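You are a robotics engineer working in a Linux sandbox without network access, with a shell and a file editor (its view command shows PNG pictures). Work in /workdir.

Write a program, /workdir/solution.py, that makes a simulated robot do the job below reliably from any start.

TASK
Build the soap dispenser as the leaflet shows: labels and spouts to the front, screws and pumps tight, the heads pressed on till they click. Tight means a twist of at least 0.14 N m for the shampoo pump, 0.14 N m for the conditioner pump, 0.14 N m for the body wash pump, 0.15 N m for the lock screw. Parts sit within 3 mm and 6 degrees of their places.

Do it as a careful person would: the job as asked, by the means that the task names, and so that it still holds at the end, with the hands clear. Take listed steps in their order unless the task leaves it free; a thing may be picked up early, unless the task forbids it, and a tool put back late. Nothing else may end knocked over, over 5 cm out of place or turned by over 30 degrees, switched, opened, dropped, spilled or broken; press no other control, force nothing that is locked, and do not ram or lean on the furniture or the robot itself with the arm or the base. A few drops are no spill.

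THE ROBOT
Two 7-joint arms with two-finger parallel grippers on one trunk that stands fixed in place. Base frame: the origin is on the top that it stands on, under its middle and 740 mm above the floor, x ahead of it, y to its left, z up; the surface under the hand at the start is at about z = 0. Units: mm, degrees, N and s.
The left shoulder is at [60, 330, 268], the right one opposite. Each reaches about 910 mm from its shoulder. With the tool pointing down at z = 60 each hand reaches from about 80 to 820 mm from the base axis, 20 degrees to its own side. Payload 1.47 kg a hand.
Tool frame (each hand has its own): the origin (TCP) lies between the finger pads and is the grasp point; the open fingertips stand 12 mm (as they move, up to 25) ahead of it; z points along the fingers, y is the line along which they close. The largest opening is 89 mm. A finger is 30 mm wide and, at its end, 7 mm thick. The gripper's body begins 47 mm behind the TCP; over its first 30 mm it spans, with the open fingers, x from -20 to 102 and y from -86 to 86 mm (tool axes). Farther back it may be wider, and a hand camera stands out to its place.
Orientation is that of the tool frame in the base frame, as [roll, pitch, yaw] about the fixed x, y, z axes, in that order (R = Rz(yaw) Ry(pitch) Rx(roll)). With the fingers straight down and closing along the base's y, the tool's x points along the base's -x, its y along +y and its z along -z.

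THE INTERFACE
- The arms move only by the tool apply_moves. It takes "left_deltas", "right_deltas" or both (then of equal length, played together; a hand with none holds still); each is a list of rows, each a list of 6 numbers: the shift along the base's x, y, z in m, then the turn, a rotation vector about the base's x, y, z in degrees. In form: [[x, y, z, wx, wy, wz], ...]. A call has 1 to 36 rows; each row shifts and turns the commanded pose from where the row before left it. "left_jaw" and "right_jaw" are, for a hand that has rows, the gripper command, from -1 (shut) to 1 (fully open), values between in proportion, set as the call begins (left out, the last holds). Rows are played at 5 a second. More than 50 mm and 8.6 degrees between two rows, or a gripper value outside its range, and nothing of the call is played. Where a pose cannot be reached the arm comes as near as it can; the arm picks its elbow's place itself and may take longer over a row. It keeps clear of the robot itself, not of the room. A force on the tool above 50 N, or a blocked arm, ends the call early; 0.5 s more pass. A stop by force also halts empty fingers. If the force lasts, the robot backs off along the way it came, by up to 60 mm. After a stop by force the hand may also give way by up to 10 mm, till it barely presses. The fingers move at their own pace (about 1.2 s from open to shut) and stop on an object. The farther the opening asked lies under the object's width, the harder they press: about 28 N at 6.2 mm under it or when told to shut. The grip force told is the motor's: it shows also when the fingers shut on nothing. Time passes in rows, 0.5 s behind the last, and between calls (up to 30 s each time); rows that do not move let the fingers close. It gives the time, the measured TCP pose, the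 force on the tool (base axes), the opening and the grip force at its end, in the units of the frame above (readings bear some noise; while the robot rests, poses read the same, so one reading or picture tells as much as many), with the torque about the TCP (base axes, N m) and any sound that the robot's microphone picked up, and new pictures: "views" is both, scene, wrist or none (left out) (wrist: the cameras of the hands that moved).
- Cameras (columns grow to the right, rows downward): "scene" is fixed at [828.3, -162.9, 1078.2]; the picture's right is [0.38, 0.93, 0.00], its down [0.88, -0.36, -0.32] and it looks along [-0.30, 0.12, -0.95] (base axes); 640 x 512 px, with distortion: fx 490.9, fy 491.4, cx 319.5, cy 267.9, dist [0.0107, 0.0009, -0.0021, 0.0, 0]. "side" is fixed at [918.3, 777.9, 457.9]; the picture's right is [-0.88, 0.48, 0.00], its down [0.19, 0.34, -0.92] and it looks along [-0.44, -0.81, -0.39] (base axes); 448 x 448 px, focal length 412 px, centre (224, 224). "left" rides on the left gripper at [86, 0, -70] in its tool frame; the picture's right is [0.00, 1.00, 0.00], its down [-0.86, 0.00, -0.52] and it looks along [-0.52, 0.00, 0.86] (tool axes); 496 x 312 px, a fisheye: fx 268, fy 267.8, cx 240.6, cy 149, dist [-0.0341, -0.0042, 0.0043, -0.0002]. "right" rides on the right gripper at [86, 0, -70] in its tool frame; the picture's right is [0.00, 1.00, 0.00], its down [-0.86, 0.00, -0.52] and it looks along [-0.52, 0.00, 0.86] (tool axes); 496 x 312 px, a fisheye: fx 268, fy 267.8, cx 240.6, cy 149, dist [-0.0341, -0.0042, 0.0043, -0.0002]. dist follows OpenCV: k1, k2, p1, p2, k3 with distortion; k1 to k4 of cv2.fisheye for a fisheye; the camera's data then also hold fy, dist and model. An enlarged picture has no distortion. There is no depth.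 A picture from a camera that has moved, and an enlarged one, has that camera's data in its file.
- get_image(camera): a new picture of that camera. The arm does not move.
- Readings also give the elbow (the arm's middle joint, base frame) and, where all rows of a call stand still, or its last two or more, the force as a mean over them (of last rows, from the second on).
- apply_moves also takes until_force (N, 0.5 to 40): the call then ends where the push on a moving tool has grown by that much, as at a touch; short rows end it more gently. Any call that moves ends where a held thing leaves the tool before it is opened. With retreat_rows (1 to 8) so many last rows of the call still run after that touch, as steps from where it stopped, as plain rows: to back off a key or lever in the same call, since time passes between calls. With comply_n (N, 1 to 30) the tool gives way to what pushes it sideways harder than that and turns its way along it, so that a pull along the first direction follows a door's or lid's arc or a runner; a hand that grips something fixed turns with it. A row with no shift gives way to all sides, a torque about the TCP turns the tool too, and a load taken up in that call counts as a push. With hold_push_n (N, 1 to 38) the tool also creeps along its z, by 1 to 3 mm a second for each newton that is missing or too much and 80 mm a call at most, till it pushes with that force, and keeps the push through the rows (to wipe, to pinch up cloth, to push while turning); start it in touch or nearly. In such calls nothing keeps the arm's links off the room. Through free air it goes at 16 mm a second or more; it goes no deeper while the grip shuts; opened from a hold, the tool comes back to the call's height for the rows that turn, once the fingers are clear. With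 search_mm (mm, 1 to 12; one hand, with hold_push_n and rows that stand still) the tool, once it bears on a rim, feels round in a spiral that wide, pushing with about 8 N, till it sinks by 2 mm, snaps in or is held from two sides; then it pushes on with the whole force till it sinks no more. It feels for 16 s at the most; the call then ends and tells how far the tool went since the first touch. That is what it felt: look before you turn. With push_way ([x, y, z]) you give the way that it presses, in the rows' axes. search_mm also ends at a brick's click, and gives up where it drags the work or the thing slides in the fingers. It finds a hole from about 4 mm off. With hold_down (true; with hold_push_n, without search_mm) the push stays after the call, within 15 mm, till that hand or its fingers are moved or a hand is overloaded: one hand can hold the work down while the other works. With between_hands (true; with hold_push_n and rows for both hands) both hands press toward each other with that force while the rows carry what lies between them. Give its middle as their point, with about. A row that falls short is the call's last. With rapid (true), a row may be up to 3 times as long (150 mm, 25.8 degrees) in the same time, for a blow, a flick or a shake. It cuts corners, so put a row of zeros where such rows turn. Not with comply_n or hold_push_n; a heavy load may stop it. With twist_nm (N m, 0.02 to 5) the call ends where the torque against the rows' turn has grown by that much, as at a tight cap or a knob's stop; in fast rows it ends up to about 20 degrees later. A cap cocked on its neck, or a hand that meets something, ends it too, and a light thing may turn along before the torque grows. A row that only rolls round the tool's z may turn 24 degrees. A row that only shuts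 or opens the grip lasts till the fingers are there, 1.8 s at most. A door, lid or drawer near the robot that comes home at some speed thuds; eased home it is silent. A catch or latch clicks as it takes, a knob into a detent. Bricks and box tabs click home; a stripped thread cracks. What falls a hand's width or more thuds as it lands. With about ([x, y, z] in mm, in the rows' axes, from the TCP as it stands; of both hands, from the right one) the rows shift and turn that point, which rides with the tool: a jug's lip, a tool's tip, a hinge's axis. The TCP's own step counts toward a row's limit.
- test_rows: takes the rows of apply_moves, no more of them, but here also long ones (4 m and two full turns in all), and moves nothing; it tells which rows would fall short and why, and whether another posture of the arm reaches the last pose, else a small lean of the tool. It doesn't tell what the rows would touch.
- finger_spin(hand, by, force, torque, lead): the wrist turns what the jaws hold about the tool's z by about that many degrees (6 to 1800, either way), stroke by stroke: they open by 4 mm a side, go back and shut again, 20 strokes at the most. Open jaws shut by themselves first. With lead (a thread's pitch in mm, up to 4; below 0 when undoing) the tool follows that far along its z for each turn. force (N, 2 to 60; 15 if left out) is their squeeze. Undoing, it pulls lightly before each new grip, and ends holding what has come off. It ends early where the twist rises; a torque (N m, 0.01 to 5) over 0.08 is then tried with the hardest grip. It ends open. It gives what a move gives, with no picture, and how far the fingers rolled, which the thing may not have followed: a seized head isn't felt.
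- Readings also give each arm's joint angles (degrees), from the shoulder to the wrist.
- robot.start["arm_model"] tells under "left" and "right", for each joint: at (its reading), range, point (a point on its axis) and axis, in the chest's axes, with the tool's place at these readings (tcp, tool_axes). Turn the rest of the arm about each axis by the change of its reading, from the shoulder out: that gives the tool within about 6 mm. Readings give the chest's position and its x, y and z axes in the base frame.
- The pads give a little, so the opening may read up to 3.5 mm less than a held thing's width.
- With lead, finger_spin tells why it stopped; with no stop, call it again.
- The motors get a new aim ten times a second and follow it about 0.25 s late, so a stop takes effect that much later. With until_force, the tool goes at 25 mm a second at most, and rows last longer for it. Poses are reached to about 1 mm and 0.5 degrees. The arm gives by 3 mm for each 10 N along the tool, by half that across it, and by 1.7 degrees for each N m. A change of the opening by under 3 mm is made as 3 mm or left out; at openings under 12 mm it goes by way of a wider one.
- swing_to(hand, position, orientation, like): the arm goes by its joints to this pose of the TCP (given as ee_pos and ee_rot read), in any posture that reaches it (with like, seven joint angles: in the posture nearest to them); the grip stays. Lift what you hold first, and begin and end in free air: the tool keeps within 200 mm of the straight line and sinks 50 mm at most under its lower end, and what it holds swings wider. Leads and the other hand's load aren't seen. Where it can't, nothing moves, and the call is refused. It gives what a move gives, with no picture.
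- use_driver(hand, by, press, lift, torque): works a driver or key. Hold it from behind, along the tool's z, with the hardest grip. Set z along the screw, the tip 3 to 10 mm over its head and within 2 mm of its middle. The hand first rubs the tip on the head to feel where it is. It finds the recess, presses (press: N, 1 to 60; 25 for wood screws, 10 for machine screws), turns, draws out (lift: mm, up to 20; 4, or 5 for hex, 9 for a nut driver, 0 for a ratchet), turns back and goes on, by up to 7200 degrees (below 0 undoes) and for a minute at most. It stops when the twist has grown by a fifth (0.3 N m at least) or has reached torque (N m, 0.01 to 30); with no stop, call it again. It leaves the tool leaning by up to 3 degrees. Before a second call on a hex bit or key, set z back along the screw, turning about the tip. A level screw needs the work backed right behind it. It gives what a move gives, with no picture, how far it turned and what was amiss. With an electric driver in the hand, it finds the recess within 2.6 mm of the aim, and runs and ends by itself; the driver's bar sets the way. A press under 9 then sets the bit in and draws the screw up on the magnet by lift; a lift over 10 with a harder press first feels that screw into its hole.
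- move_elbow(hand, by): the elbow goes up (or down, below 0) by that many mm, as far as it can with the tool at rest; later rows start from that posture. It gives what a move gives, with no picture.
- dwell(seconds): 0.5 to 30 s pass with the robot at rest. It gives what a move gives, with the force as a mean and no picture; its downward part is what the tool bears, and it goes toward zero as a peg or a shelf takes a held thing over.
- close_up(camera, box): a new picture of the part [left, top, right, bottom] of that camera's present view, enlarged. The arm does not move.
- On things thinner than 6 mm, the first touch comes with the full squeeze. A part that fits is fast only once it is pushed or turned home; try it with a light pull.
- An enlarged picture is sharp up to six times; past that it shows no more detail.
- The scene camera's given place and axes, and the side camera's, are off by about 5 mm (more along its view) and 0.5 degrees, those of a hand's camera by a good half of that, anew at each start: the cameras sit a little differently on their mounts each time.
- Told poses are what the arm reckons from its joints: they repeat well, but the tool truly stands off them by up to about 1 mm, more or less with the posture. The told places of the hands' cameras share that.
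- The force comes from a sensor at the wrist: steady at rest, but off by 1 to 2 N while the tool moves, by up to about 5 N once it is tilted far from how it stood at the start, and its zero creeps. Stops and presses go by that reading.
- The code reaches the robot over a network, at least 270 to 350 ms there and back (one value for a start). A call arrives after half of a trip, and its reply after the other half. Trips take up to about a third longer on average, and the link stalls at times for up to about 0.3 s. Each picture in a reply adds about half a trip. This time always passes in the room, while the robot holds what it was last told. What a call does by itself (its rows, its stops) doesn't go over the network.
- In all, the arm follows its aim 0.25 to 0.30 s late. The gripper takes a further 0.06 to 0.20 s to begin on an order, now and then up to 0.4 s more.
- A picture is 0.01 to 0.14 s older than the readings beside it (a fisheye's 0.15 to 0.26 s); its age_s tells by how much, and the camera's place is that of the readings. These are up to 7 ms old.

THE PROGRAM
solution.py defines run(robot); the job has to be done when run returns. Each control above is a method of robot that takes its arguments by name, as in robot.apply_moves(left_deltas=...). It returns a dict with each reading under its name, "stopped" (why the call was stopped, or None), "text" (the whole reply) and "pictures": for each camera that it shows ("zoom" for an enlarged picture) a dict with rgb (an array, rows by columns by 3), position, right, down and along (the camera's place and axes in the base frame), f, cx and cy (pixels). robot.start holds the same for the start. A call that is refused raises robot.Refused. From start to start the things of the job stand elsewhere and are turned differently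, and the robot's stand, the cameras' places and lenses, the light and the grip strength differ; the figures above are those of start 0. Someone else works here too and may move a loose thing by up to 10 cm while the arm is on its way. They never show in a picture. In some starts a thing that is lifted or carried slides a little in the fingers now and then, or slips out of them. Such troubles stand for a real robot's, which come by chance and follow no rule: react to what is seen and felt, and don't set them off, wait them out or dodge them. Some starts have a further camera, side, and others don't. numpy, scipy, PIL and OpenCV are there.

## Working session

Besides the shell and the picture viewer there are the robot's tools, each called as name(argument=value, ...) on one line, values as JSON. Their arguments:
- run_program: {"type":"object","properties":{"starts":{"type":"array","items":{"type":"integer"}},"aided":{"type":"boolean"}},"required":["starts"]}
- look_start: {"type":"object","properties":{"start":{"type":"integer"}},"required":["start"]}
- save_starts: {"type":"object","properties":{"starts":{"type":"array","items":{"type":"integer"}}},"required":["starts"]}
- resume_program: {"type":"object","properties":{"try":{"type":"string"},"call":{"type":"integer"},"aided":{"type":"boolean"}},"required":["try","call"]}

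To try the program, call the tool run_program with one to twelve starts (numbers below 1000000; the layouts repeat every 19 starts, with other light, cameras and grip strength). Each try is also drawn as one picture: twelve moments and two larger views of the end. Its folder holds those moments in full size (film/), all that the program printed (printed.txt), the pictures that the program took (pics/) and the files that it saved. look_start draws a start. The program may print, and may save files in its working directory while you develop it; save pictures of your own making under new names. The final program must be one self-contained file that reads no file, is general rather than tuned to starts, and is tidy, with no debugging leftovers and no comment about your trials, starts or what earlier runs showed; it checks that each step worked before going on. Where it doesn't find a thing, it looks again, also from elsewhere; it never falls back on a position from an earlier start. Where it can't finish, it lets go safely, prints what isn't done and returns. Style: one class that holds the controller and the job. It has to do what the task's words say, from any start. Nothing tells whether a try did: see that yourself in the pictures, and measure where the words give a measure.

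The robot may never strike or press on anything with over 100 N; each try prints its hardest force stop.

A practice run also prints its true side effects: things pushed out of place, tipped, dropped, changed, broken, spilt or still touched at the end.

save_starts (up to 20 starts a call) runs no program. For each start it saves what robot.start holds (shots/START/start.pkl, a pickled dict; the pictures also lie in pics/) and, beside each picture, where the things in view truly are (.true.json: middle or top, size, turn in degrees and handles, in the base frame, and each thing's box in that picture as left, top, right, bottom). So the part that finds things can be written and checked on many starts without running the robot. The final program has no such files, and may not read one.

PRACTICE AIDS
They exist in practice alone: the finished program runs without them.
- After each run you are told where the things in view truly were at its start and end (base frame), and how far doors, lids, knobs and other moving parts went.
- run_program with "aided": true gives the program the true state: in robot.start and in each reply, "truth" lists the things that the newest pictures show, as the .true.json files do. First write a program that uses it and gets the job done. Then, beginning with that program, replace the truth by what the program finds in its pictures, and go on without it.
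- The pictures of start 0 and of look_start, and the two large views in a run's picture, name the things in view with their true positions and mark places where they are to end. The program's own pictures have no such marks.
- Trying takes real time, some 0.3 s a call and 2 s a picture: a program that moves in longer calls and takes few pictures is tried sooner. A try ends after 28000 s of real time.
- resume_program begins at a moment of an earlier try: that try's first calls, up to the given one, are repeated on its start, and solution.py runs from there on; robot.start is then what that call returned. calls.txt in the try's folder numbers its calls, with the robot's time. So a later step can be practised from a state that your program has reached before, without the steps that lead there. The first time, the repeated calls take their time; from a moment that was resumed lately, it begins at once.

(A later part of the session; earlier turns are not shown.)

```bash
cd /workdir; sed -n 1,520p src/e_robot.py
```

```text
# ---------------------------------------------------------------- the controller and the job

ATTEMPTS, ROUNDS = 3, 3  # tries of a step in a row, and how often it comes up
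CRUISE = 140.0            # the hands cross the table above the tallest loose part
SURE, CLEAR = 0.45, 0.68  # the agreement at which a fit counts, and at which one view is enough
TIGHT, FIRM = 0.24, 0.18  # the twist that screws and pumps get, and the least that will do, N m
DOWN = [0, 0, -1]

# Heights in the stand's frame: a screw's tip and a pump's foot as they meet the thread, and tight.
SCREW_SET, SCREW_TIGHT = 109.5, 103.0
PUMP_SET, PUMP_TIGHT = 27.0, 18.5
SCREW_LEAD, PUMP_LEAD = 1.0, 3.0
SOCKET = 10.0  # how deep a stem goes into its head

# Places to try round a seat, the likeliest first: a camera tells less along its view (x) than across.
PECKS = sorted(((i + j / 2, 0.87 * j, 0) for i, j in product(range(-5, 6), repeat=2)),
               key=lambda spot: math.hypot(spot[0] + 0.2, 1.6 * spot[1]))[:23]

# Grip: the part's pose in the tool's frame. It came from origin and goes to place: a pose in the
# frame of the target that it is mounted on or, with no target, a pose at which it is set aside.
Load = namedtuple("Load", "hand name grip width origin target place")

# The steps of one stage may be done in any order.
Step = namedtuple("Step", "stage what part action")


class Failed(Exception):
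    """A step did not work."""


class Stuck(Failed):
    """A step did not work, though all things are where they are known to be."""


class Builder:
    def __init__(self, robot):
        self.robot = robot
        self.state = robot.start
        self.lenses = robot.start["pictures"]
        self.mounts = {camera: np.eye(4) for camera in ("scene", *SIDES)}
        self.tools = {hand: self.reading(hand) for hand in SIDES}  # steadier than single readings
        self.tint = None
        self.places = {}   # the pose of every known thing that is not in a hand or on the stand
        self.mounted = {}  # the poses of the mounted parts in the stand's frame
        self.load = None
        self.clicked = False

    # ---- moving

    def call(self, control, **arguments):
        reply = getattr(self.robot, control)(**arguments)
        if "left_ee_pos" in reply:
            self.state = reply
        self.clicked |= bool(re.search("snap|click", str(reply.get("heard"))))
        return reply

    def reading(self, hand):
        pose = shift(*self.state[f"{hand}_ee_pos"])
        pose[:3, :3] = Rotation.from_euler("xyz", self.state[f"{hand}_ee_rot"], degrees=True).as_matrix()
        return pose

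    def gap(self, hand):
        return self.state[f"{hand}_finger_gap"]

    def play(self, hand, rows, opening=None, **options):
        """Plays rows (mm and degrees) in as many calls as it takes; tells whether all were played."""
        aim = self.tools[hand]
        for row in rows:
            aim = shift(*(aim[:3, 3] + row[:3])) @ turn(*row[3:]) @ shift(*-aim[:3, 3]) @ aim
        rows = (np.array(rows) / [1000, 1000, 1000, 1, 1, 1]).tolist()
        if opening is not None:
            options[f"{hand}_jaw"] = float(np.clip(opening / 44.5 - 1, -1, 1))
        for first in range(0, len(rows), 36):
            stopped = self.call("apply_moves", **{f"{hand}_deltas": rows[first:first + 36]}, **options)["stopped"]
            if stopped:
                break
        self.tools[hand] = self.reading(hand) if stopped or differ(aim, self.reading(hand), 1.8, 0.8) else aim
        if self.load and opening is None and not self.grips(self.load.hand, self.load.width):
            name, near = self.load.name, apart(self.held()[1], self.destination()) < 20
            self.places[name], self.load = self.destination() if near else self.load.origin, None
            raise Failed(f"the {name} slipped out of the fingers")
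        return not stopped

    def grips(self, hand, width):
        return abs(self.gap(hand) - width) <= (2 if width < 8 else 4)

    def move(self, hand, *poses, step=40.0, rate=8.4, rest=2, **options):
        """Goes through the poses in straight lines and rests."""
        rows, start = [], self.tools[hand]
        for pose in poses:
            way = pose[:3, 3] - start[:3, 3]
            twist = Rotation.from_matrix(pose[:3, :3] @ start[:3, :3].T).as_rotvec(degrees=True)
            count = max(1, math.ceil(max(np.linalg.norm(way) / step, np.linalg.norm(twist) / rate)))
            rows += [np.append(way, twist) / count] * count
            start = pose
        return self.play(hand, rows + [np.zeros(6)] * rest, **options)

    def reach(self, hand, *poses, **options):
        """Goes through free air to the last of the poses, and makes sure that it got there."""
        for way in (poses, poses[-1:]):
            if not self.move(hand, *way, **options):
                raise Failed(f"the {hand} hand was stopped: {self.state['stopped']}")
            if not differ(self.tools[hand], poses[-1], 1, 0.5):
                return
        raise Failed(f"the {hand} hand does not reach {poses[-1][:3, 3].round()}")

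    def rise(self, hand, height, step=12.0, **options):
        return self.move(hand, shift(z=height) @ self.tools[hand], step=step, rest=0, **options)

    def lower(self, hand, goal, force=4.0, step=1.5, beyond=2.0):
        """Goes down to a pose and a little farther, till it touches; gives how far above it that was."""
        self.move(hand, shift(z=-beyond) @ goal, step=step, rest=1, until_force=force)
        return self.reading(hand)[2, 3] - goal[2, 3]

    def peck(self, hand, goal, spot, lift):
        """Goes up a little and down again to a spot beside the goal; gives how far above it that touched."""
        aim, height = shift(*apply(turn(z=tool_yaw(goal)), spot)) @ goal, self.tools[hand][2, 3] + lift
        self.move(hand, shift(z=lift) @ self.tools[hand], shift(z=height - aim[2, 3]) @ aim, step=3, rest=1)
        return self.lower(hand, aim, 3, step=1.0)

    def press(self, hand, force):
        self.move(hand, shift(z=-34) @ self.tools[hand], step=1.2, until_force=force)
        self.note("click", force, self.state.get("heard"))

    def jaws(self, hand, opening):
        self.play(hand, np.zeros((3, 6)), opening)

    def travel(self, hand, goal, opening=None, stay_high=False):
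        """Goes to a pose over everything in the way, with the other arm aside."""
        for other in SIDES:
            if other != hand:
                self.park(other)
        self.cross(hand, goal, opening, stay_high)

    def berth(self, hand):
        return shift(330, 540 * SIDES[hand], 330) @ downward(38 * SIDES[hand])

    def park(self, hand):
        """Takes a hand aside, and unwinds its arm if that has flipped over."""
        if differ(self.tools[hand], self.berth(hand), 30, 20):
            self.cross(hand, self.berth(hand), stay_high=True)
        if np.abs(np.subtract(self.state[f"{hand}_joint angles"], POSTURE)).max() > 110:
            self.call("swing_to", hand=hand, position=self.state[f"{hand}_ee_pos"],
                      orientation=self.state[f"{hand}_ee_rot"], like=POSTURE)
            self.tools[hand] = self.reading(hand)

    def cross(self, hand, goal, opening=None, stay_high=False):
        """Goes up, over and down to a pose, turning the way that suits the wrist."""
        self.raise_elbow(hand)
        start = self.tools[hand]
        wound = SIDES[hand] * self.state[f"{hand}_joint angles"][6]
        wound += wrap(wrist_turn(hand, start) - wound)
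        spin = wrist_turn(hand, goal) - wound + wrap(bearing(hand, goal) - bearing(hand, start))
        lean = Rotation.from_matrix(start[:3, :3].T @ (turn(z=-spin) @ goal)[:3, :3]).as_rotvec(degrees=True)
        count = max(1, math.ceil(max(apart(start, goal) / 39, (abs(spin) + np.linalg.norm(lean)) / 8.2)))
        poses = []
        for share in np.linspace(0, 1, count + 1):
            pose = turn(z=share * spin) @ start @ turn(*(share * lean))
            pose[:3, 3] = start[:3, 3] + share * (goal[:3, 3] - start[:3, 3])
            poses.append(pose)
        needs = self.safe_heights(hand, poses, opening, CRUISE if apart(start, goal) > 90 else 0)
        for pose, need in zip(poses, np.minimum(np.maximum.accumulate(needs), np.maximum.accumulate(needs[::-1])[::-1])):
            pose[2, 3] = need
        self.reach(hand, *poses, *([] if stay_high else [goal]), step=48, opening=opening)

    def raise_elbow(self, hand):
        """Keeps the elbow over the arm's line, or the shoulder would wind itself up."""
        aside = apply(turn(z=-bearing(hand, self.tools[hand])), self.state[f"{hand}_elbow"] - shoulder(hand))[1]
        if abs(aside) > 85:
            self.call("move_elbow", hand=hand, by=100)
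            self.tools[hand] = self.reading(hand)

    def safe_heights(self, hand, poses, opening, lowest):
        """For each pose the TCP's height at which the hand and its load pass over the things nearby."""
        local = [surface(gripper(round(gap))) for gap in (self.gap(hand), opening) if gap is not None]
        margin = 15
        if self.load and self.load.hand == hand:
            local, margin = [*local, apply(self.load.grip, surface(model_of(self.load.name)))], 30
        near, broad = (relief(self.obstacles(), by) for by in (25, 60))
        heights = []
        for pose in poses:
            points = apply(pose, np.vstack(local))
            heights.append(pose[2, 3] + max(0, margin - headroom(near, points).min(), lowest - points[:, 2].min(),
                                            60 - headroom(broad, arm_line(hand, pose)).min()))
        return np.array(heights)

    # ---- what is where

    def pose_of(self, name):
        return self.places["stand"] @ self.mounted[name] if name in self.mounted else self.places[name]

    def world(self, *without):
        """The known things outside the hands as models and poses."""
        return [(model_of(name), self.pose_of(name)) for name in (*self.places, *self.mounted) if name not in without]

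    def looks(self, name):
        """The model that a thing is fitted by, and what it stands for: the stand goes with its large parts."""
        parts = [part for part in self.mounted if name == "stand" and kind_of(part) in ("flask", "yoke")]
        model = model_of(name)
        for part in parts:
            x, y, z = self.mounted[part][:3, 3].round(1)
            model += tuple(solid._replace(x=solid.x + x, y=solid.y + y, low=solid.low + z, high=solid.high + z)
                           for solid in model_of(part))
        return model, [name, *parts]

    def on_tray(self, point):
        return any((np.abs(apply(inv(self.places[tray]), point)[:2]) < (137, 132)).all()
                   for tray in TRAYS if tray in self.places)

    def obstacles(self, without=None):
        """The known things, and the room behind and beside the trays, which the hands leave alone."""
        things = self.world(without)
        if all(tray in self.places for tray in TRAYS):
            (back, _), (right, left) = self.area(*TRAYS, margin=25)
            behind = tuple(Solid(28, left - right, 1, 0, 40 * k, 14 - 28 * k, (left + right) / 2) for k in range(1, 8))
            beside = tuple(Solid(500, 200, 1, 0, 120, 100, y) for y in (right - 105, left + 105))
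            things.append((behind + beside, shift(back)))
        return things

    def area(self, *names, margin):
        """The bounds in x and in y of some things."""
        points = np.vstack([apply(self.pose_of(name), surface(model_of(name))) for name in names])
        return tuple(zip(points.min(0)[:2] - margin, points.max(0)[:2] + margin))

    def nearer_hand(self, pose):
        return "left" if pose[1, 3] > 0 else "right"

    # ---- seeing

    def look(self, camera, *things, margin):
        """A view that shows the things (models and poses) and a margin round them as large as it can."""
        points = np.vstack([apply(pose, surface(grown(model, margin))) for model, pose in things])
        lens = self.lenses[camera]
        told = self.tools[camera] @ CAMERA if camera in SIDES else camera_pose(lens)
        pixels = project(lens, points, told @ self.mounts[camera])
        size = np.array(lens["rgb"].shape[1::-1])
        low, high = np.clip(pixels.min(0), 0, size), np.clip(pixels.max(0), 0, size)
        if camera in SIDES and (high - low).max() > size[1]:
            picture = self.call("get_image", camera=camera)["pictures"][camera]
        else:
            half = np.maximum((high - low) / 2, size[0] / 12)
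            middle = np.clip((low + high) / 2, half, size - half)
            box = [int(round(value)) for value in (*(middle - half), *(middle + half))]
            picture = self.call("close_up", camera=camera, box=box)["pictures"]["zoom"]
            picture = shrunk(picture, np.linalg.norm(points.mean(0) - told[:3, 3]) / picture["f"] / 0.12)
        if camera not in SIDES:
            return make_view(picture, self.mounts[camera])
        self.tools[camera] = camera_pose(picture) @ inv(CAMERA)
        hand = grown(gripper(round(self.gap(camera)))[:-2], 1.2)
        return make_view(picture, self.mounts[camera], [(hand, self.tools[camera])])

    def look_from(self, hand, yaw, ahead, height, model, pose, margin):
        """A view of a thing from the side toward yaw, with the tool so far that way and so high."""
        points = apply(pose, surface(model))
        middle = (points.min(0) + points.max(0)) / 2
        arm = apply(flat(*middle, yaw), [ahead, 0, 0])[:2] - shoulder(hand)[:2]
        place = shoulder(hand)[:2] + arm * min(1, 655 / np.linalg.norm(arm))
        self.travel(hand, shift(*place, height) @ downward(yaw), stay_high=True)
        return self.look(hand, (model, pose), margin=margin)

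    def overview(self):
        """The table as the scene camera sees it with both arms aside, in three enlarged views."""
        for hand in SIDES:
            self.park(hand)
        return [self.look("scene", ((Solid(420, 400, 1, 0, 100),), shift(510, y)), margin=0) for y in (-340, 0, 340)]

    def scout(self, area):
        """An area of the table as the hand cameras see it from high above."""
        (back, front), (right, left) = area
        views = []
        for y in np.linspace(right + 90, left - 90, math.ceil((left - right) / 240)):
            pose = shift((back + front) / 2, y)
            views.append(self.look_from(self.nearer_hand(pose), 0, 90, 290, RIM, pose, 100))
        return views

    def find(self, views, name, part, area):
        """The best place for a thing in the views, and how well they bear it out."""
        model, fits = self.looks(name)[0], []
        if name in TRAYS:
            frames = [frame for each in search(views, part, area, self.tint, 3) for frame in turned(each, 90)]
        elif upright(part.posture):
            frames = search(views, part, area, self.tint, 7)
        else:
            frames = [each for each in search(views, part, area, self.tint, 25)
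                      if any(in_sight(view, apply(each, [[0, 0, part.level]]), self.world(name))[0] for view in views)]
            frames = [frame for each in frames[:5] or [shift()] for frame in turned(each, 180)]
        frames = [flat(*frame[:2, 3], part.floor * self.on_tray(frame[:3, 3]), yaw_of(frame)) for frame in frames]
        if name in self.places and upright(self.places[name]) == upright(part.posture):
            frames.append(self.places[name] @ inv(part.posture))
        for frame in frames:
            if name in FIXTURES:
                pose, score = fit(views, model, frame, (4, 4, 9, 0, 0, 1.5), step=2.0)
                pose = flat(*pose[:2, 3], 0, yaw_of(pose))
            elif upright(part.posture):
                pose, score = fit(views, model, frame, (4.5, 4.5, 0, 0, 0, 4 * bool(part.period)), step=1.5)
            else:
                pose, score = fit(views, model, frame @ part.posture, (6, 6, 0, 0, 6, 5), step=1.5, pivot=frame)
            if part.colour:
                score *= min(1, colour_share(views, part, pose, self.tint) / 0.3)
            fits.append((pose, score * self.vacant(name, pose)))
        self.note("find", name, fits)
        return best_of(fits)

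    def vacant(self, name, pose):
        """Whether no other thing of its like is known to lie at this pose."""
        like = FIXTURES if name in FIXTURES else ("stand", "yoke", "grid", "pan")
        return name not in like or all(apart(self.places[other], pose) > (150 if name in FIXTURES else 30)
                                       for other in like if other != name and other in self.places)

    def locate(self, views, name):
        """Finds a thing in the views, first on the trays; tells whether it did."""
        searches = [] if name in FIXTURES else [(PARTS[name], self.area(*TRAYS, margin=0))]
        searches += [(parts[name], TABLE) for parts in (PARTS, FALLEN) if name in parts]
        pose, score = None, 0
        for part, area in searches:
            if score < CLEAR and (found := self.find(views, name, part, area))[1] > score + 0.04:
                pose, score = found
        if score > SURE:
            self.places[name] = pose
        return score > SURE

    def seek(self, views, name):
        """Finds a thing in the views or else with the hand cameras."""
        if not self.locate(views, name) and not self.locate(self.scout(((330, 690), (-540, 540))), name):
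            raise Failed(f"the {name} is not to be found")

    def survey(self):
        """Finds everything but the screws, and how the cameras sit."""
        views = self.overview()
        for name in FIXTURES:
            self.seek(views, name)
        self.calibrate("scene", FIXTURES, [views], 9)
        rough, self.tint = self.places["stand"], table_tint(views, self.places["stand"])
        for hand in SIDES:
            stand = self.places["stand"]
            close = [self.look_from(hand, bearing(hand, stand) + spin, 40, height, STAND, stand, 10)
                     for spin, height in ((-115, 175), (-40, 215), (40, 165), (115, 190))]
            self.places["stand"] = fit(close, STAND, stand, (24, 24, 0, 0, 0, 3), step=3.0)[0]
            self.calibrate(hand, ["stand"], [[view] for view in close], 8)
        correction = self.places["stand"] @ inv(rough)
        for view in views:
            view["pose"] = correction @ view["pose"]
        self.mounts["scene"] = inv(views[0]["told"]) @ views[0]["pose"]
        for name in TRAYS:
            self.places[name] = correction @ self.places[name]
        for name in PARTS:
            if name not in FIXTURES:
                self.seek(views, name)

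    def calibrate(self, camera, names, groups, span):
        """Finds how a camera sits from things on the table; each group of views is from one place."""
        for spans, step in (((span, span, span, 0, 0, 1), 2.0), ((1, 1, 1, 0, 0, 0.5), 1.0)):
            sightings = []
            for name in names:
                model, seen = model_of(name), []
                for views in groups:
                    pose = fit(views, model, self.places[name], spans, step=step)[0]
                    view = max(views, key=lambda each: len(visible_edges(each, model, pose, 8.0)[0]))
                    seen.append((view, refine(views, model, pose, pose, (2, 2, 2, 1, 1, 1))))
                sightings.append((model, seen))
            self.mounts[camera], poses = calibrate(sightings)
            self.places.update(zip(names, poses))
            for view in sum(groups, []):
                view["pose"] = view["told"] @ self.mounts[camera]
        scores = [agreement(views, STAND, self.places["stand"]) for views in groups]
        self.note("calibrated", camera, self.mounts[camera], self.places["stand"], scores)
        if min(scores) < SURE:
            raise Failed(f"the {camera} camera does not show the stand where it was")

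    def note(self, *arguments):
        pass

    def find_screws(self):
        """Finds the screws that are not yet mounted, standing or lying."""
        for name in SCREWS:
            self.places.pop(name, None)
        missing, found = [name for name in SCREWS if name not in self.mounted], []
        block, area = apply(self.places["pump tray"], [*BLOCK, 17]), self.area(*FIXTURES, margin=45)
        from_above = partial(self.scout, self.area(*TRAYS, margin=0))
        for views, reach in ((self.overview, 70), (self.overview, 1000), (from_above, 70), (from_above, 1000)):
            spots = dark_spots(views(), area, block, reach, self.world(), self.tint)
            for spot in spots[(np.abs(apply(inv(self.places["stand"]), spots))[:, :2] > (112, 56)).any(1)][:5]:
                if all(apart(shift(*spot), pose @ shift(z=12)) > 15 for pose in found):
                    pose, score = self.inspect(spot)
                    if score > SURE:
                        found.append(pose)
                    self.places.update(zip(missing, sorted(found, key=lean_of)))
                    if len(found) == len(missing):
                        return
        raise Failed("a screw is not to be found")

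    def inspect(self, spot):
        """The pose of a screw on the floor near a spot as seen from two sides, and how well it is borne out."""
        spot = shift(*spot[:2], TRAY_FLOOR * self.on_tray(spot))
        hand = self.nearer_hand(shift(y=100) @ spot)
        views = [self.look_from(hand, bearing(hand, spot) + spin, 10, 75, (rod(60, 0, 26),), spot, 4) for spin in (-60, 60)]
        if apart(spot, self.places["pump tray"]) < 170:
            self.measure(views, "pump tray", (4, 4, 0, 0, 0, 0.3))
        pose, score = fit_screw(views, spot, self.world())
        self.note("inspect", pose, score)
        return pose, score

    def view_round(self, name, pose):
        """A part's pose near this one as seen from two sides, and how well it is borne out."""
        model, others, is_round = model_of(name), self.world(name), HANDLING[kind_of(name)].period == 30
        if upright(pose):
            pivot = flat(*apply(pose, [0, 0, model[-1].high]), yaw_of(pose))
            tilt, spin, slack, starts = 3, 5 * (not is_round), 4, [pose]
        else:
            pivot = flat(*apply(pose @ inv(LYING[kind_of(name)]), [0, 0, 20]), heading(pose[:, 2]))
            tilt, spin, slack, starts = 6, 5, 4 * (not is_round), [pose]
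            if not is_round:  # a flask may lie on an edge, or the other way round
                starts = [pose @ shift(z=52.7) @ turn(x=flip) @ turn(z=roll) @ shift(z=-52.7)
                          for flip in (0, 180) for roll in (0, -12, 12)]
        hand, top = self.nearer_hand(pivot), apply(pose, surface(model))[:, 2].max()
        views = [self.look_from(hand, bearing(hand, pivot) + side, 35, top + 75, model, pose, 20) for side in (-55, 55)]
        poses = [fit(views, model, start, (12, 12, 12, 0, tilt, spin), others, 2.0, pivot)[0] for start in starts]
        poses = [refine(views, model, each, pivot, (2, 2, 2, slack, 4, spin), others) for each in poses]
        return best_of((each, agreement(views, model, each, others)) for each in poses)

    def examine(self, name):
        """Measures a part from two sides, in case it is higher, lower or more aslant than was thought."""
        pose = self.places[name]
        if name in SCREWS and pose[2, 3] < 50:
            pose, score = self.inspect(apply(self.places.pop(name), [0, 0, 12]))
        else:
            pose, score = self.view_round(name, pose)
            self.note("examined", name, pose, score)
            if lean_of(pose) < 1.5:
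                pose = flat(*pose[:3, 3], yaw_of(pose))
        if score < SURE:
            raise Failed(f"the {name} is not where it should be")
        self.places[name] = pose

    def face_front(self, name):
        """Turns a flask's known pose so that its front is the side with the label."""
        hand = self.nearer_hand(self.places[name])
        *faces, last = sorted(turned(self.places[name], 90), key=lambda pose: pose[0, 1])
        for pose in faces:
            view = self.look_from(hand, yaw_of(pose) - 90, 45, 185, FLASK, pose, 10)
            pose, score = fit([view], FLASK, pose, (8, 8, 0, 0, 0, 4), self.world(name))
            if score < SURE:
                raise Failed(f"the {name} is not where it was")
            if shows_label(view, pose):
                break
        else:
            pose = last
        self.places[name] = pose

    def measure(self, views, name, spans):
        """Corrects a thing's known pose if the views show it near there; tells how well they do."""
        model, names = self.looks(name)
        others = self.world(*names) + ([self.held()] if self.load else [])
        pose, score = fit(views, model, self.pose_of(name), spans, others, max(1.0, max(spans[:3]) / 7))
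        if score > SURE and name in self.mounted:
            self.mounted[name] = inv(self.places["stand"]) @ pose
        elif score > SURE:
            self.places[name] = pose
        return score

    def expect(self, views, name, spans):
        if self.measure(views, name, spans) < SURE:
            raise Failed(f"the {name} is not where it should be")

    def check_load(self, view, widely):
        """Measures how the held part sits in the fingers, where it may have slid."""
        hand, name, grip, width = self.load[:4]
        model, pose, others = model_of(name), self.tools[hand] @ grip, self.world()
        pads = flat(*apply(self.tools[hand], [0, 0, fingertip(width) - 5]), tool_yaw(self.tools[hand]))
        if kind_of(name) == "head":  # it may turn between the pads
            pose = fit([view], model, pose, (0.5, 0.5, 0, 0, 0, 25), others)[0]
        snug = (1.0, 0.5, 0.15, 0.4, 0.6, 0.5)
        pose, score = fit([view], model, pose, snug, others, pivot=pads)
        steps = [(0, 0, z, 0, tilt, 0) for z in (0, -12, -24) for tilt in (0, -12, 12)] if widely else [np.zeros(6)]
        slid, better = best_of(fit([view], model, stepped(pose, pads, step), (2, 0.4, 6, 0.3, 6, 0.3), others, 1.2, pads)
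                               for step in steps)
        if name not in SCREWS and better > max(score + 0.08, CLEAR) and differ(pose, slid, 1.5, 2.5):
            self.note("slid", name, inv(pose) @ slid, score, better)
            pose, score = slid, better
        # Most parts sit in the fingers just as they were measured before, unless they clearly moved.
        moved = np.linalg.norm(apply(pose - self.tools[hand] @ grip, surface(model)), axis=1).max()
        self.note("moved", round(moved, 1))
        if score > SURE and (moved > 2.8 or name in SCREWS):
            self.load = self.load._replace(grip=inv(self.tools[hand]) @ pose)

    # ---- planning

    def reliefs(self, without=None):
        return [relief(self.obstacles(without), margin) for margin in (0.4, 3.5, 55)]

    def strains(self, name, options, poses, reliefs):
        """For each hand and hold, the least strain with the part at one of the poses, and that pose."""
        rise = min(HANDLING[kind_of(name)].depth, 109 if kind_of(name) == "pump" else 21) + 35
        table = np.array([[strain(hand, pose @ hold.pose, hold.opening, rise, reliefs) for pose in poses]
                          for hand, hold in options])
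        return table.min(1), [poses[index] for index in table.argmin(1)]

    def ease(self, name, pose, reliefs):
        """The least strain with which a part at this pose can be gripped."""
        options = [(hand, hold) for hand in SIDES for hold in holds(kind_of(name))]
        return self.strains(name, options, turned(pose, HANDLING[kind_of(name)].period), reliefs)[0].min()

    def hemmed_in(self, name):
        return name in self.places and self.ease(name, self.places[name], self.reliefs(name)) == np.inf

    def spare_places(self, name):
        """Poses on free floor in and between the trays at which a part may be set aside; each with its equals."""
        kind, near, places = kind_of(name), relief(self.world(name), 22), []
        period = HANDLING[kind].period
        for x, y in product(*(np.arange(low, high, 38) for low, high in self.area(*TRAYS, margin=-35))):
            spot = shift(x, y, TRAY_FLOOR * self.on_tray((x, y, 0)))
            postures = [turned(pose, period) for pose in turned(spot, 30)[:period // 30] if kind != "pump"]
            if not upright(self.places[name]) or name in SCREWS:
                postures += [[pose @ LYING[kind]] for pose in turned(spot, 30)]
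            places += [poses for poses in postures
                       if ground(near, apply(poses[0], surface(model_of(name)))).max() <= spot[2, 3] + 1]
        return places
```

```bash
cd /workdir; sed -n 520,1000p src/e_robot.py
```

```text
    def plan(self, name, seats):
        """How to carry a part to one of its equal seats, setting it aside to grip it anew if need be.

        Gives the hand, the hold, the part's pose for it, where to carry it, and whether that is aside.
        """
        kind, reliefs = kind_of(name), self.reliefs(name)
        options = [(hand, hold) for hand in SIDES for hold in holds(kind)]
        takes, starts = self.strains(name, options, turned(self.places[name], HANDLING[kind].period), reliefs)
        costs, goals = self.strains(name, options, seats, reliefs)
        extras = np.array([hold.cost for _, hold in options])
        costs, aside = costs + extras, np.zeros(len(options), bool)
        if kind != "pump":  # a lying flask or screw is first stood up
            costs[[lean_of(hold.pose) < 155 for _, hold in options]] = np.inf
        if (takes + costs).min() == np.inf and takes.min() < np.inf:
            useful = np.flatnonzero((takes + extras <= np.sort(takes + extras)[:10].max()) & (takes < np.inf)
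                                    | (costs < np.inf) | (extras < 0.5))
            options, starts, goals = ([each[index] for index in useful] for each in (options, starts, goals))
            takes, extras, costs, aside = (each[useful] for each in (takes, extras, costs, aside))
            spare = [self.strains(name, options, poses, reliefs) for poses in self.spare_places(name)]
            table = np.array([strains + apart(poses[0], self.places[name]) / 800 for strains, poses in spare])
            table = table.reshape(-1, len(options))
            for _ in range(2):
                via = table + (table + costs).min(1, keepdims=True) + extras + 20
                for index in np.flatnonzero(via.min(0, initial=np.inf) < costs):
                    place = via[:, index].argmin()
                    costs[index], goals[index], aside[index] = via[place, index], spare[place][1][index], True
        best = np.argmin(takes + costs)
        self.note("plan", name, options[best], takes[best], costs[best], starts[best], goals[best], aside[best])
        if takes[best] + costs[best] == np.inf:
            raise Failed(f"there is no way to grip the {name}")
        hand, hold = options[best]
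        if strain(hand, starts[best] @ hold.pose, opening_for(hold.width), 35, reliefs) < takes[best] + 0.3:
            hold = hold._replace(opening=opening_for(hold.width))
        return hand, hold, starts[best], goals[best], aside[best]

    # ---- taking and placing

    def approach(self, name, seats, span):
        """Brings the hand that suits over a part and measures it within span; gives the score and the plan."""
        hand, hold, pose, goal, aside = self.plan(name, seats)
        self.places[name], model, tool = pose, model_of(name), pose @ hold.pose
        over = apply(pose, surface(model))[:, 2].max() + 25 - apply(tool, surface(gripper(hold.opening)))[:, 2].min()
        self.travel(hand, shift(z=over) @ tool, hold.opening)
        spin = 0 if HANDLING[kind_of(name)].period == 30 and upright(pose) else 5
        score = self.measure([self.look(hand, (model, pose), margin=11)], name, (span, span, 0, 0, 0, spin))
        return score, (hand, hold, over, goal, aside)

    def take(self, name, target, seat):
        """Picks a part up so that it can go to its seat, a pose in the target's frame."""
        frame = self.pose_of(target)
        seats = turned(frame @ seat, HANDLING[kind_of(name)].period)
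        stray = not upright(self.places[name]) or name in SCREWS and self.places[name][2, 3] < 50
        score, plan = (0, None) if stray else self.approach(name, seats, 8)
        if score < CLEAR:
            self.examine(name)
            for _ in range(3):
                if name in SCREWS and not upright(self.places[name]) and self.hemmed_in(name):
                    self.shove(name)
            plan = self.approach(name, seats, 1.5)[1]
        hand, hold, over, goal, aside = plan
        tool = self.places[name] @ hold.pose
        self.reach(hand, shift(z=over - 3) @ tool, shift(z=over - 18) @ tool, step=15, rest=0)
        if self.lower(hand, shift(z=3) @ tool, 6, step=5, beyond=0) > 3 or self.lower(hand, tool, 3, 1, beyond=0) > 2.5:
            raise Failed(f"the fingers met something over the {name}")
        self.jaws(hand, 0)
        if not self.grips(hand, hold.width):
            raise Failed(f"the fingers did not close on the {name}")
        origin = self.places.pop(name)
        self.load = Load(hand, name, inv(self.tools[hand]) @ origin, hold.width, origin,
                         *((None, goal) if aside else (target, inv(frame) @ goal)))
        if not self.rise(hand, 20, step=5, until_force=7):
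            self.move(hand, tool, step=2)
            self.places[name] = origin
            self.let_go()
            raise Failed(f"the {name} does not come free")
        if HANDLING[kind_of(name)].depth > 30:
            self.rise(hand, HANDLING[kind_of(name)].depth - 10)

    def shove(self, name):
        """Pushes a lying screw with one finger, sideways or back, to where it can be gripped."""
        reliefs, pose, hand = self.reliefs(name), self.places[name], self.nearer_hand(self.places["pump tray"])
        options = [(np.inf, None, None, None, None)]
        for spin, distance, aside in product(range(0, 181, 15), (15, 30, 45), (0, -1, 1, -2, 2)):
            frame = flat(*(pose @ inv(LYING["screw"]))[:3, 3], yaw_of(self.places["pump tray"]) + spin)
            if ground(reliefs[0], apply(frame, [[x, 0, 0] for x in range(distance + 5)])).max() > frame[2, 3] + 1:
                continue
            rear = apply(inv(frame) @ pose, surface(SCREW))[:, 0].min() - 5
            ways = []
            for gap, side, way, pitch, roll in product((14, 28), (-1, 1), (-1, 1), (0, 15, 30), (0, 15)):
                finger = turn(x=-roll * side) @ grasp((0, -side * (gap + 7) / 2, 0), 90 - 90 * way, -way * pitch, gap, way * CORNER)
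                start, end = (frame @ shift(rear + x, aside, 8.4) @ finger for x in (-3, distance))
                ways.append((sum(strain(hand, tool, gap, 30, reliefs) for tool in (start, end)), gap, start, end))
            cost, *way = min(ways, key=lambda each: each[0])
            push = shift(*distance * frame[:3, 0])
            if cost < np.inf:
                options.append((cost + min(self.ease(name, push @ pose, reliefs), 20) - distance / 30 + abs(aside) / 4,
                                *way, push))
        cost, gap, start, end, push = min(options, key=lambda option: option[0])
        self.note("shove", cost, hand, gap, start, end)
        if cost == np.inf:
            raise Failed(f"there is no way to free the {name}")
        self.travel(hand, shift(z=35) @ start, gap)
        if self.lower(hand, start, 3, step=3, beyond=0) < 3:
            self.move(hand, shift(z=self.tools[hand][2, 3] - start[2, 3]) @ end, step=3, until_force=8)
        self.rise(hand, 30)
        self.places[name] = push @ pose
        self.examine(name)

    def tool_for(self, pose):
        """The tool's pose that brings the held part to this pose."""
        return pose @ inv(self.load.grip)

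    def held(self):
        return model_of(self.load.name), self.tools[self.load.hand] @ self.load.grip

    def destination(self):
        return self.pose_of(self.load.target) @ self.load.place if self.load.target else self.load.place

    def let_go(self):
        """Opens the hand that holds a part and takes it up; tells which hand that is."""
        hand, width, self.load = self.load.hand, self.load.width, None
        self.jaws(hand, opening_for(width))
        self.rise(hand, 45)
        return hand

    def set_down(self, place):
        """Stands or lays the held part on a free place."""
        hand, name = self.load[:2]
        self.travel(hand, self.tool_for(shift(z=40) @ place))
        self.check_load(self.look(hand, self.held(), margin=15), widely=True)
        self.reach(hand, self.tool_for(shift(z=8) @ place), step=10, rest=0)
        if self.lower(hand, self.tool_for(place), 2.5, step=1.0, beyond=4) > 6:
            raise Failed(f"the {name} met something as it was set down")
        self.places[name] = place
        self.let_go()

    def align(self, depth):
        """Brings the held part close over its seat; gives the tool's pose for that seat."""
        hand, target = self.load.hand, self.load.target
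        self.travel(hand, self.tool_for(shift(z=depth + 35) @ self.destination()))
        view = self.look(hand, self.held(), (STAND, self.places["stand"]), margin=12)
        self.check_load(view, widely=True)
        self.expect([view], "stand", (6, 6, 0, 0, 0, 2))
        goal = self.tool_for(self.destination())
        self.reach(hand, shift(z=depth + 30) @ goal, shift(z=depth + 14) @ goal, step=10, rest=0)
        if self.lower(hand, shift(z=min(depth + 4, 26)) @ goal, step=5, beyond=0) > 4:
            raise Stuck(f"the {self.load.name} met something over its place")
        view = self.look(hand, self.held(), (model_of(self.load.name), self.destination()), margin=14)
        self.check_load(view, widely=False)
        self.measure([view], target, (1.5, 1.5, 0, 0, 0, 0.5 if target == "stand" else 0))
        return self.tool_for(self.destination())

    def peck_in(self, goal, within):
        """Lowers the held part till the tool is this near its goal, trying round about where it catches."""
        centre, spots, catch = np.zeros(3), list(PECKS), -np.inf
        while spots:
            spot = centre + 0.9 * np.array(spots.pop(0))
            short = self.peck(self.load.hand, goal, spot, 1.8 * (catch > 0))
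            self.note("short", self.load.name, spot[:2], round(short, 1))
            if short < within:
                return True
            if short < catch - 3:  # through one hole and on the rim of the next
                centre, spots = spot, PECKS[1:]
            catch = short if catch < 0 else min(catch, short)
        return False

    def rub_in(self, goal, within):
        """Lowers the held part till the tool is this near its goal, feeling round under a push where it catches."""
        hand, depth = self.load.hand, HANDLING[kind_of(self.load.name)].depth
        for spin in (0, -1, 1):
            aim = self.tool_for(goal @ self.load.grip @ turn(z=spin))
            self.move(hand, shift(z=depth + 3) @ aim, step=3, rest=1)
            if self.lower(hand, aim, 3, step=1.0) > within:
                self.play(hand, np.zeros((3, 6)), hold_push_n=8, search_mm=3, push_way=DOWN)
            self.note("short", self.load.name, np.array([spin, 0.0]), round(self.reading(hand)[2, 3] - goal[2, 3], 1))
            if self.reading(hand)[2, 3] - goal[2, 3] < within:
                return True
            self.rise(hand, 8, step=3)
        return False

    def slip_on(self, goal, drop):
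        """Feels how high a held head stands beside its socket, then for where it drops lower than that."""
        rim = self.peck(self.load.hand, goal, (0, 5.5, 0), 0)
        self.note("rim", round(rim, 1))
        self.rise(self.load.hand, 3, step=3)
        return self.peck_in(goal, rim - drop)

    def draw_in(self, push, force, hinge, tilt):
        """Draws the held part against a side of its seat and tilts it about a hinge in its own frame."""
        hand = self.load.hand
        self.move(hand, shift(*push) @ self.tools[hand], step=1.0, until_force=force)
        level = stepped(self.tools[hand], self.held()[1] @ hinge, (0, 0, 0, *tilt))
        return any(self.move(hand, level, rate=2, until_force=4) for _ in range(2))

    def tip_in(self, goal, within):
        """Dips one edge or corner of the held part into its seat, draws it against the sides and lays it flat."""
        hand, name, grip, width = self.load[:4]
        (angle, edge, way, slope, end), reliefs = TIPPING[name], self.reliefs()
        rim = goal @ grip @ shift(z=HANDLING[name].depth)
        lengthwise, crosswise = rim[:3, 0], rim[:3, 1]

        def tipped(side, along, height):
            return self.tool_for(rim @ shift(end + along - slope, side * (edge + 4 * way), height)
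                                 @ turn(x=-side * angle) @ turn(y=slope) @ shift(-end, -side * edge))

        def effort(side):
            tool = tipped(side, 0, 4)
            return (min(strain(hand, tool, round(width), 5, reliefs), 50)
                    + np.linalg.norm(arm_line(hand, tool)[0] - shoulder(hand)) / 200)

        side = min((-1, 1), key=effort)
        corner = shift(end, side * edge)
        for along, past in ((0, 2.7), (-1.3, 3.3), (1.3, 3.3), (-2.6, 4), (2.6, 4), (0, 4.5)):
            self.move(hand, tipped(side, along, 4), step=3)
            short = self.lower(hand, tipped(side, along, -4.5), 3, step=1.0, beyond=0)
            self.note("dipped", name, side, along, round(short, 1))
            inside = short < 2.3
            if inside and slope:
                inside = self.draw_in((slope + past - along) * lengthwise, 2.5, corner, (0, -slope, 0))
                along = (self.held()[1] - rim)[:3, 3] @ lengthwise - 0.5
            if inside and self.draw_in(-side * way * (3.2 + past) * crosswise, 8, corner, (side * angle, 0, 0)):
                short = self.lower(hand, shift(*along * lengthwise) @ goal, 5)
                self.note("short", name, np.array([along, 0.0]), round(short, 1))
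                if short < within:
                    return True
            self.rise(hand, rim[2, 3] + 3 - apply(self.held()[1], surface(model_of(name)))[:, 2].min(), step=3)
        return False

    def insert(self, depth):
        """Brings the held part into its seat, which it enters by this depth."""
        kind = kind_of(self.load.name)
        way_in = {"grid": self.tip_in, "yoke": self.tip_in, "flask": self.rub_in, "head": self.slip_on}.get(kind, self.peck_in)
        if not way_in(self.align(depth), HANDLING[kind].within):
            raise Stuck(f"the {self.load.name} does not go into its place")

    def fetch(self, name, target, seat):
        """Gets a part into a hand in a grip that takes it to its seat."""
        for _ in range(5):
            if not self.load:
                if kind_of(name) == "flask" and upright(self.places[name]):
                    self.face_front(name)
                self.take(name, target, seat)
            if self.load.target:
                return
            self.set_down(self.load.place)
        raise Failed(f"the {name} does not come into the right grip")

    def release(self):
        """Leaves the held part in its seat; tells which hand held it."""
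        self.mounted[self.load.name] = inv(self.places["stand"]) @ self.destination()
        return self.let_go()

    def confirm(self, hand, name):
        """Makes sure that a part sits in its seat."""
        seat, kind = self.mounted[name], kind_of(name)
        view = self.look(hand, (model_of(name), self.pose_of(name)), margin=10)
        score = self.measure([view], name, (3, 3, 2, 0, 0, 0 if HANDLING[kind].period == 30 else 20 if kind == "head" else 3))
        self.note("seated", name, round(score, 2), inv(seat) @ self.mounted[name])
        if score < SURE + 0.1:
            self.places[name] = self.places["stand"] @ self.mounted.pop(name)
            self.examine(name)
            if differ(self.places[name], self.places["stand"] @ seat, 4.5, 6):
                raise Stuck(f"the {name} does not sit in its place")
            del self.places[name]
        self.mounted[name] = seat

    # ---- the steps

    def mount(self, name, seat, target="stand"):
        """Puts a part into its seat, a pose in the target's frame."""
        self.fetch(name, target, seat)
        self.insert(HANDLING[kind_of(name)].depth)
        self.confirm(self.release(), name)

    def set_screw(self, name):
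        """Puts a screw into the free post that is farther from the screws' tray."""
        if not self.load and name not in self.places:
            self.find_screws()
        seats = [shift(side * POST_X, 0, SCREW_SET - POST_TOP) for side in (-1, 1)]
        seat = max((seat for seat in seats if all(apart(self.mounted["yoke"] @ seat, self.mounted[screw]) > 20
                                                  for screw in SCREWS if screw in self.mounted)),
                   key=lambda seat: apart(self.pose_of("yoke") @ seat, shift(*shoulder(self.nearer_hand(self.places["pump tray"])))))
        self.mount(name, seat, "yoke")

    def spin(self, hand, left, first):
        """Turns a pump that has so far left to go, gently at first; tells whether it resists the twist."""
        stopped = self.call("finger_spin", hand=hand, by=1150, lead=float(np.clip(left / 3, 0.1, PUMP_LEAD)),
                            force=15 if first else 60, torque=TIGHT)["stopped"] or ""
        self.tools[hand] = self.reading(hand)
        reached = re.search(r"about ([\d.]+) N m", stopped)
        return float(reached[1]) >= FIRM if reached else "torque asked" in stopped

    def wring(self, hand, left, first):
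        """Turns a screw that has so far left to go, stroke by stroke; tells whether it resists the twist."""
        width, stroke = HANDLING["screw"].width, SCREW_LEAD * 220 / 360
        for count in range(min(round(left / stroke) + 3, 8)):
            self.jaws(hand, width + 5.5)
            self.play(hand, [(0, 0, 0, 0, 0, 20)] * (11 if count else 6))
            self.jaws(hand, 0)
            if not self.grips(hand, width):
                raise Failed("the fingers did not close on the screw")
            down = stroke * (left - count * stroke > 1)
            if not self.play(hand, [(0, 0, -down / 11, 0, 0, -20)] * 11, twist_nm=FIRM):
                firm = "torque" in self.state["stopped"]
                self.play(hand, [(0, 0, 0, 0, 0, -8)] * 4, twist_nm=FIRM)  # on till the pads slip on the head
                return firm
        return False

    def tighten(self, name, tight, twist):
        """Turns a screw or a pump with the fingers till its foot is down at this height and it resists."""
        hold = min(holds(kind_of(name)), key=lambda each: each.pose[2, 2])
        pose, reliefs, firm = self.pose_of(name), self.reliefs(name), False
        hand = min(SIDES, key=lambda side: strain(side, flat(*pose[:3, 3], bearing(side, pose)) @ hold.pose,
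                                                  hold.opening, 30, reliefs))
        for count in range(6):
            self.mounted[name] = flat(*self.mounted[name][:3, 3], bearing(hand, pose) - yaw_of(self.places["stand"]))
            self.travel(hand, shift(z=45) @ self.pose_of(name) @ hold.pose, hold.opening)
            self.expect([self.look(hand, (STAND, self.places["stand"]), margin=10)], "stand", (6, 6, 0, 0, 0, 3))
            self.expect([self.look(hand, (model_of(name)[1:], self.pose_of(name)), margin=12)], name, (0.5, 0.5, 6, 0, 0, 0))
            left = self.mounted[name][2, 3] - tight
            self.note("left", name, round(left, 1), firm)
            if firm and left < 2.5:
                self.mounted[name][2, 3] = tight
                return
            tool = shift(z=max(-left, 0)) @ self.pose_of(name) @ hold.pose
            self.reach(hand, shift(z=40) @ tool, shift(z=30) @ tool, rest=0)
            if self.lower(hand, tool, step=4, beyond=0) > 3:
                raise Failed(f"the fingers met something over the {name}")
            firm = twist(hand, left, count == 0)
            self.mounted[name][2, 3] = max(tight, self.mounted[name][2, 3] + self.tools[hand][2, 3] - tool[2, 3])
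            self.jaws(hand, hold.opening)
            self.rise(hand, 45)
        raise Stuck(f"the {name} does not turn tight")

    def fasten(self, name):
        """Turns a screw tight in its post."""
        if name not in self.mounted:
            self.set_screw(name)
        self.tighten(name, SCREW_TIGHT, self.wring)

    def fit_pump(self, colour):
        """Screws a pump into its flask."""
        name = f"{colour} pump"
        if name not in self.mounted:
            self.mount(name, shift(z=PUMP_SET - PLATE), f"{colour} flask")
        self.tighten(name, PUMP_TIGHT, self.spin)

    def press_head(self, colour):
        """Presses a head on its pump with the spout to the front, if need be with the shut fingertips."""
        name, pump = f"{colour} head", f"{colour} pump"
        self.mounted[pump] = shift(*self.mounted[pump][:3, 3])
        self.fetch(name, pump, flat(0, 0, STEM_TOP - SOCKET, -90))
        self.clicked = False
        self.insert(SOCKET)
        self.press(self.load.hand, 18)
        hand = self.release()
        for force in (28, 35, 40):
            if not self.clicked:
                self.jaws(hand, 0)
                tips = apply(self.tools[hand], [0, 0, fingertip(0)])
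                over = shift(*apply(self.pose_of(name), [0, 0, 18 + SOCKET]) - tips) @ self.tools[hand]
                self.reach(hand, shift(z=10) @ over, over, step=10)
                self.press(hand, force)
                self.move(hand, shift(z=25) @ over, step=10, rest=0)
        self.confirm(hand, name)
        if not self.clicked:
            self.places[name] = self.places["stand"] @ self.mounted.pop(name)
            raise Stuck(f"the {name} does not click")

    def steps(self):
        """The steps in the leaflet's order."""
        yield Step(1, "finding the parts", None, self.survey)
        yield Step(2, "the drip pan", "pan", partial(self.mount, "pan", shift(0, PAN_Y, PLATE)))
        yield Step(3, "the drip grid", "grid", partial(self.mount, "grid", shift(0, PAN_Y, PLATE + PAN_FLOOR)))
        for k, colour in enumerate(COLOURS):
            pocket = shift((k - 1) * POCKET_PITCH, POCKET_Y, PLATE)
            yield Step(4, f"the {colour} flask", f"{colour} flask", partial(self.mount, f"{colour} flask", pocket))
        yield Step(5, "the yoke", "yoke", partial(self.mount, "yoke", shift(0, POCKET_Y, POST_TOP)))
        for screw in SCREWS:
            yield Step(6.1, f"the {screw}", screw, partial(self.set_screw, screw))
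        for screw in SCREWS:
            yield Step(6.2, f"tightening the {screw}", screw, partial(self.fasten, screw))
        for colour in COLOURS:
            yield Step(7, f"the {colour} pump", f"{colour} pump", partial(self.fit_pump, colour))
        for colour in COLOURS:
            yield Step(8, f"the {colour} head", f"{colour} head", partial(self.press_head, colour))

    def withdraw(self):
        """Takes the hands up from whatever they were at."""
        for hand in SIDES:
            self.tools[hand] = self.reading(hand)
            if not (self.load and self.load.hand == hand) and self.state[f"{hand}_gripper_force"] > 5:
                self.jaws(hand, opening_for(self.gap(hand)))
            if self.tools[hand][2, 3] < 260:
                self.rise(hand, 25, step=5)

    def recover(self, needed):
        """Looks over the table anew for all that is loose, and above all for the part that is needed."""
        views = self.overview()
        for name in PARTS:
            if name in self.places and name != needed:
                self.locate(views, name)
        if needed in SCREWS:
            self.places.pop(needed, None)
        elif needed not in self.mounted and not self.load:
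            self.seek(views, needed)

    def attempt(self, step, lost):
        """Does a step, trying again where it goes wrong; tells whether it is done."""
        for attempt in range(ATTEMPTS):
            try:
                if attempt:
                    self.withdraw()
                if lost and step.part:
                    self.recover(step.part)
                step.action()
                return True
            except (Failed, self.robot.Refused) as failure:
                print(f"{step.what}: {failure}")
                self.note("FAILED", step.what, failure)
                lost = not isinstance(failure, Stuck)
        return False

    def clear(self):
        """Puts back what a hand still holds, and takes the hands aside."""
        try:
            self.withdraw()
            if self.load:
                self.set_down(self.load.origin)
            for hand in SIDES:
                self.park(hand)
        except (Failed, self.robot.Refused) as failure:
            print(f"clearing the hands: {failure}")

    def build(self):
        steps, failures = list(self.steps()), Counter()
        while steps:
            step = min((step for step in steps if step.stage == steps[0].stage),
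                       key=lambda step: (failures[step.what], self.hemmed_in(step.part)))
            if failures[step.what] == ROUNDS:
                break
            if self.attempt(step, lost=failures[step.what] > 0):
                steps.remove(step)
                continue
            failures[step.what] += 1
            self.clear()
            if self.load:
                break
        self.clear()
        print("Not done: " + ", ".join(step.what for step in steps) if steps else "The dispenser is built.")


def run(robot):
    Builder(robot).build()
```

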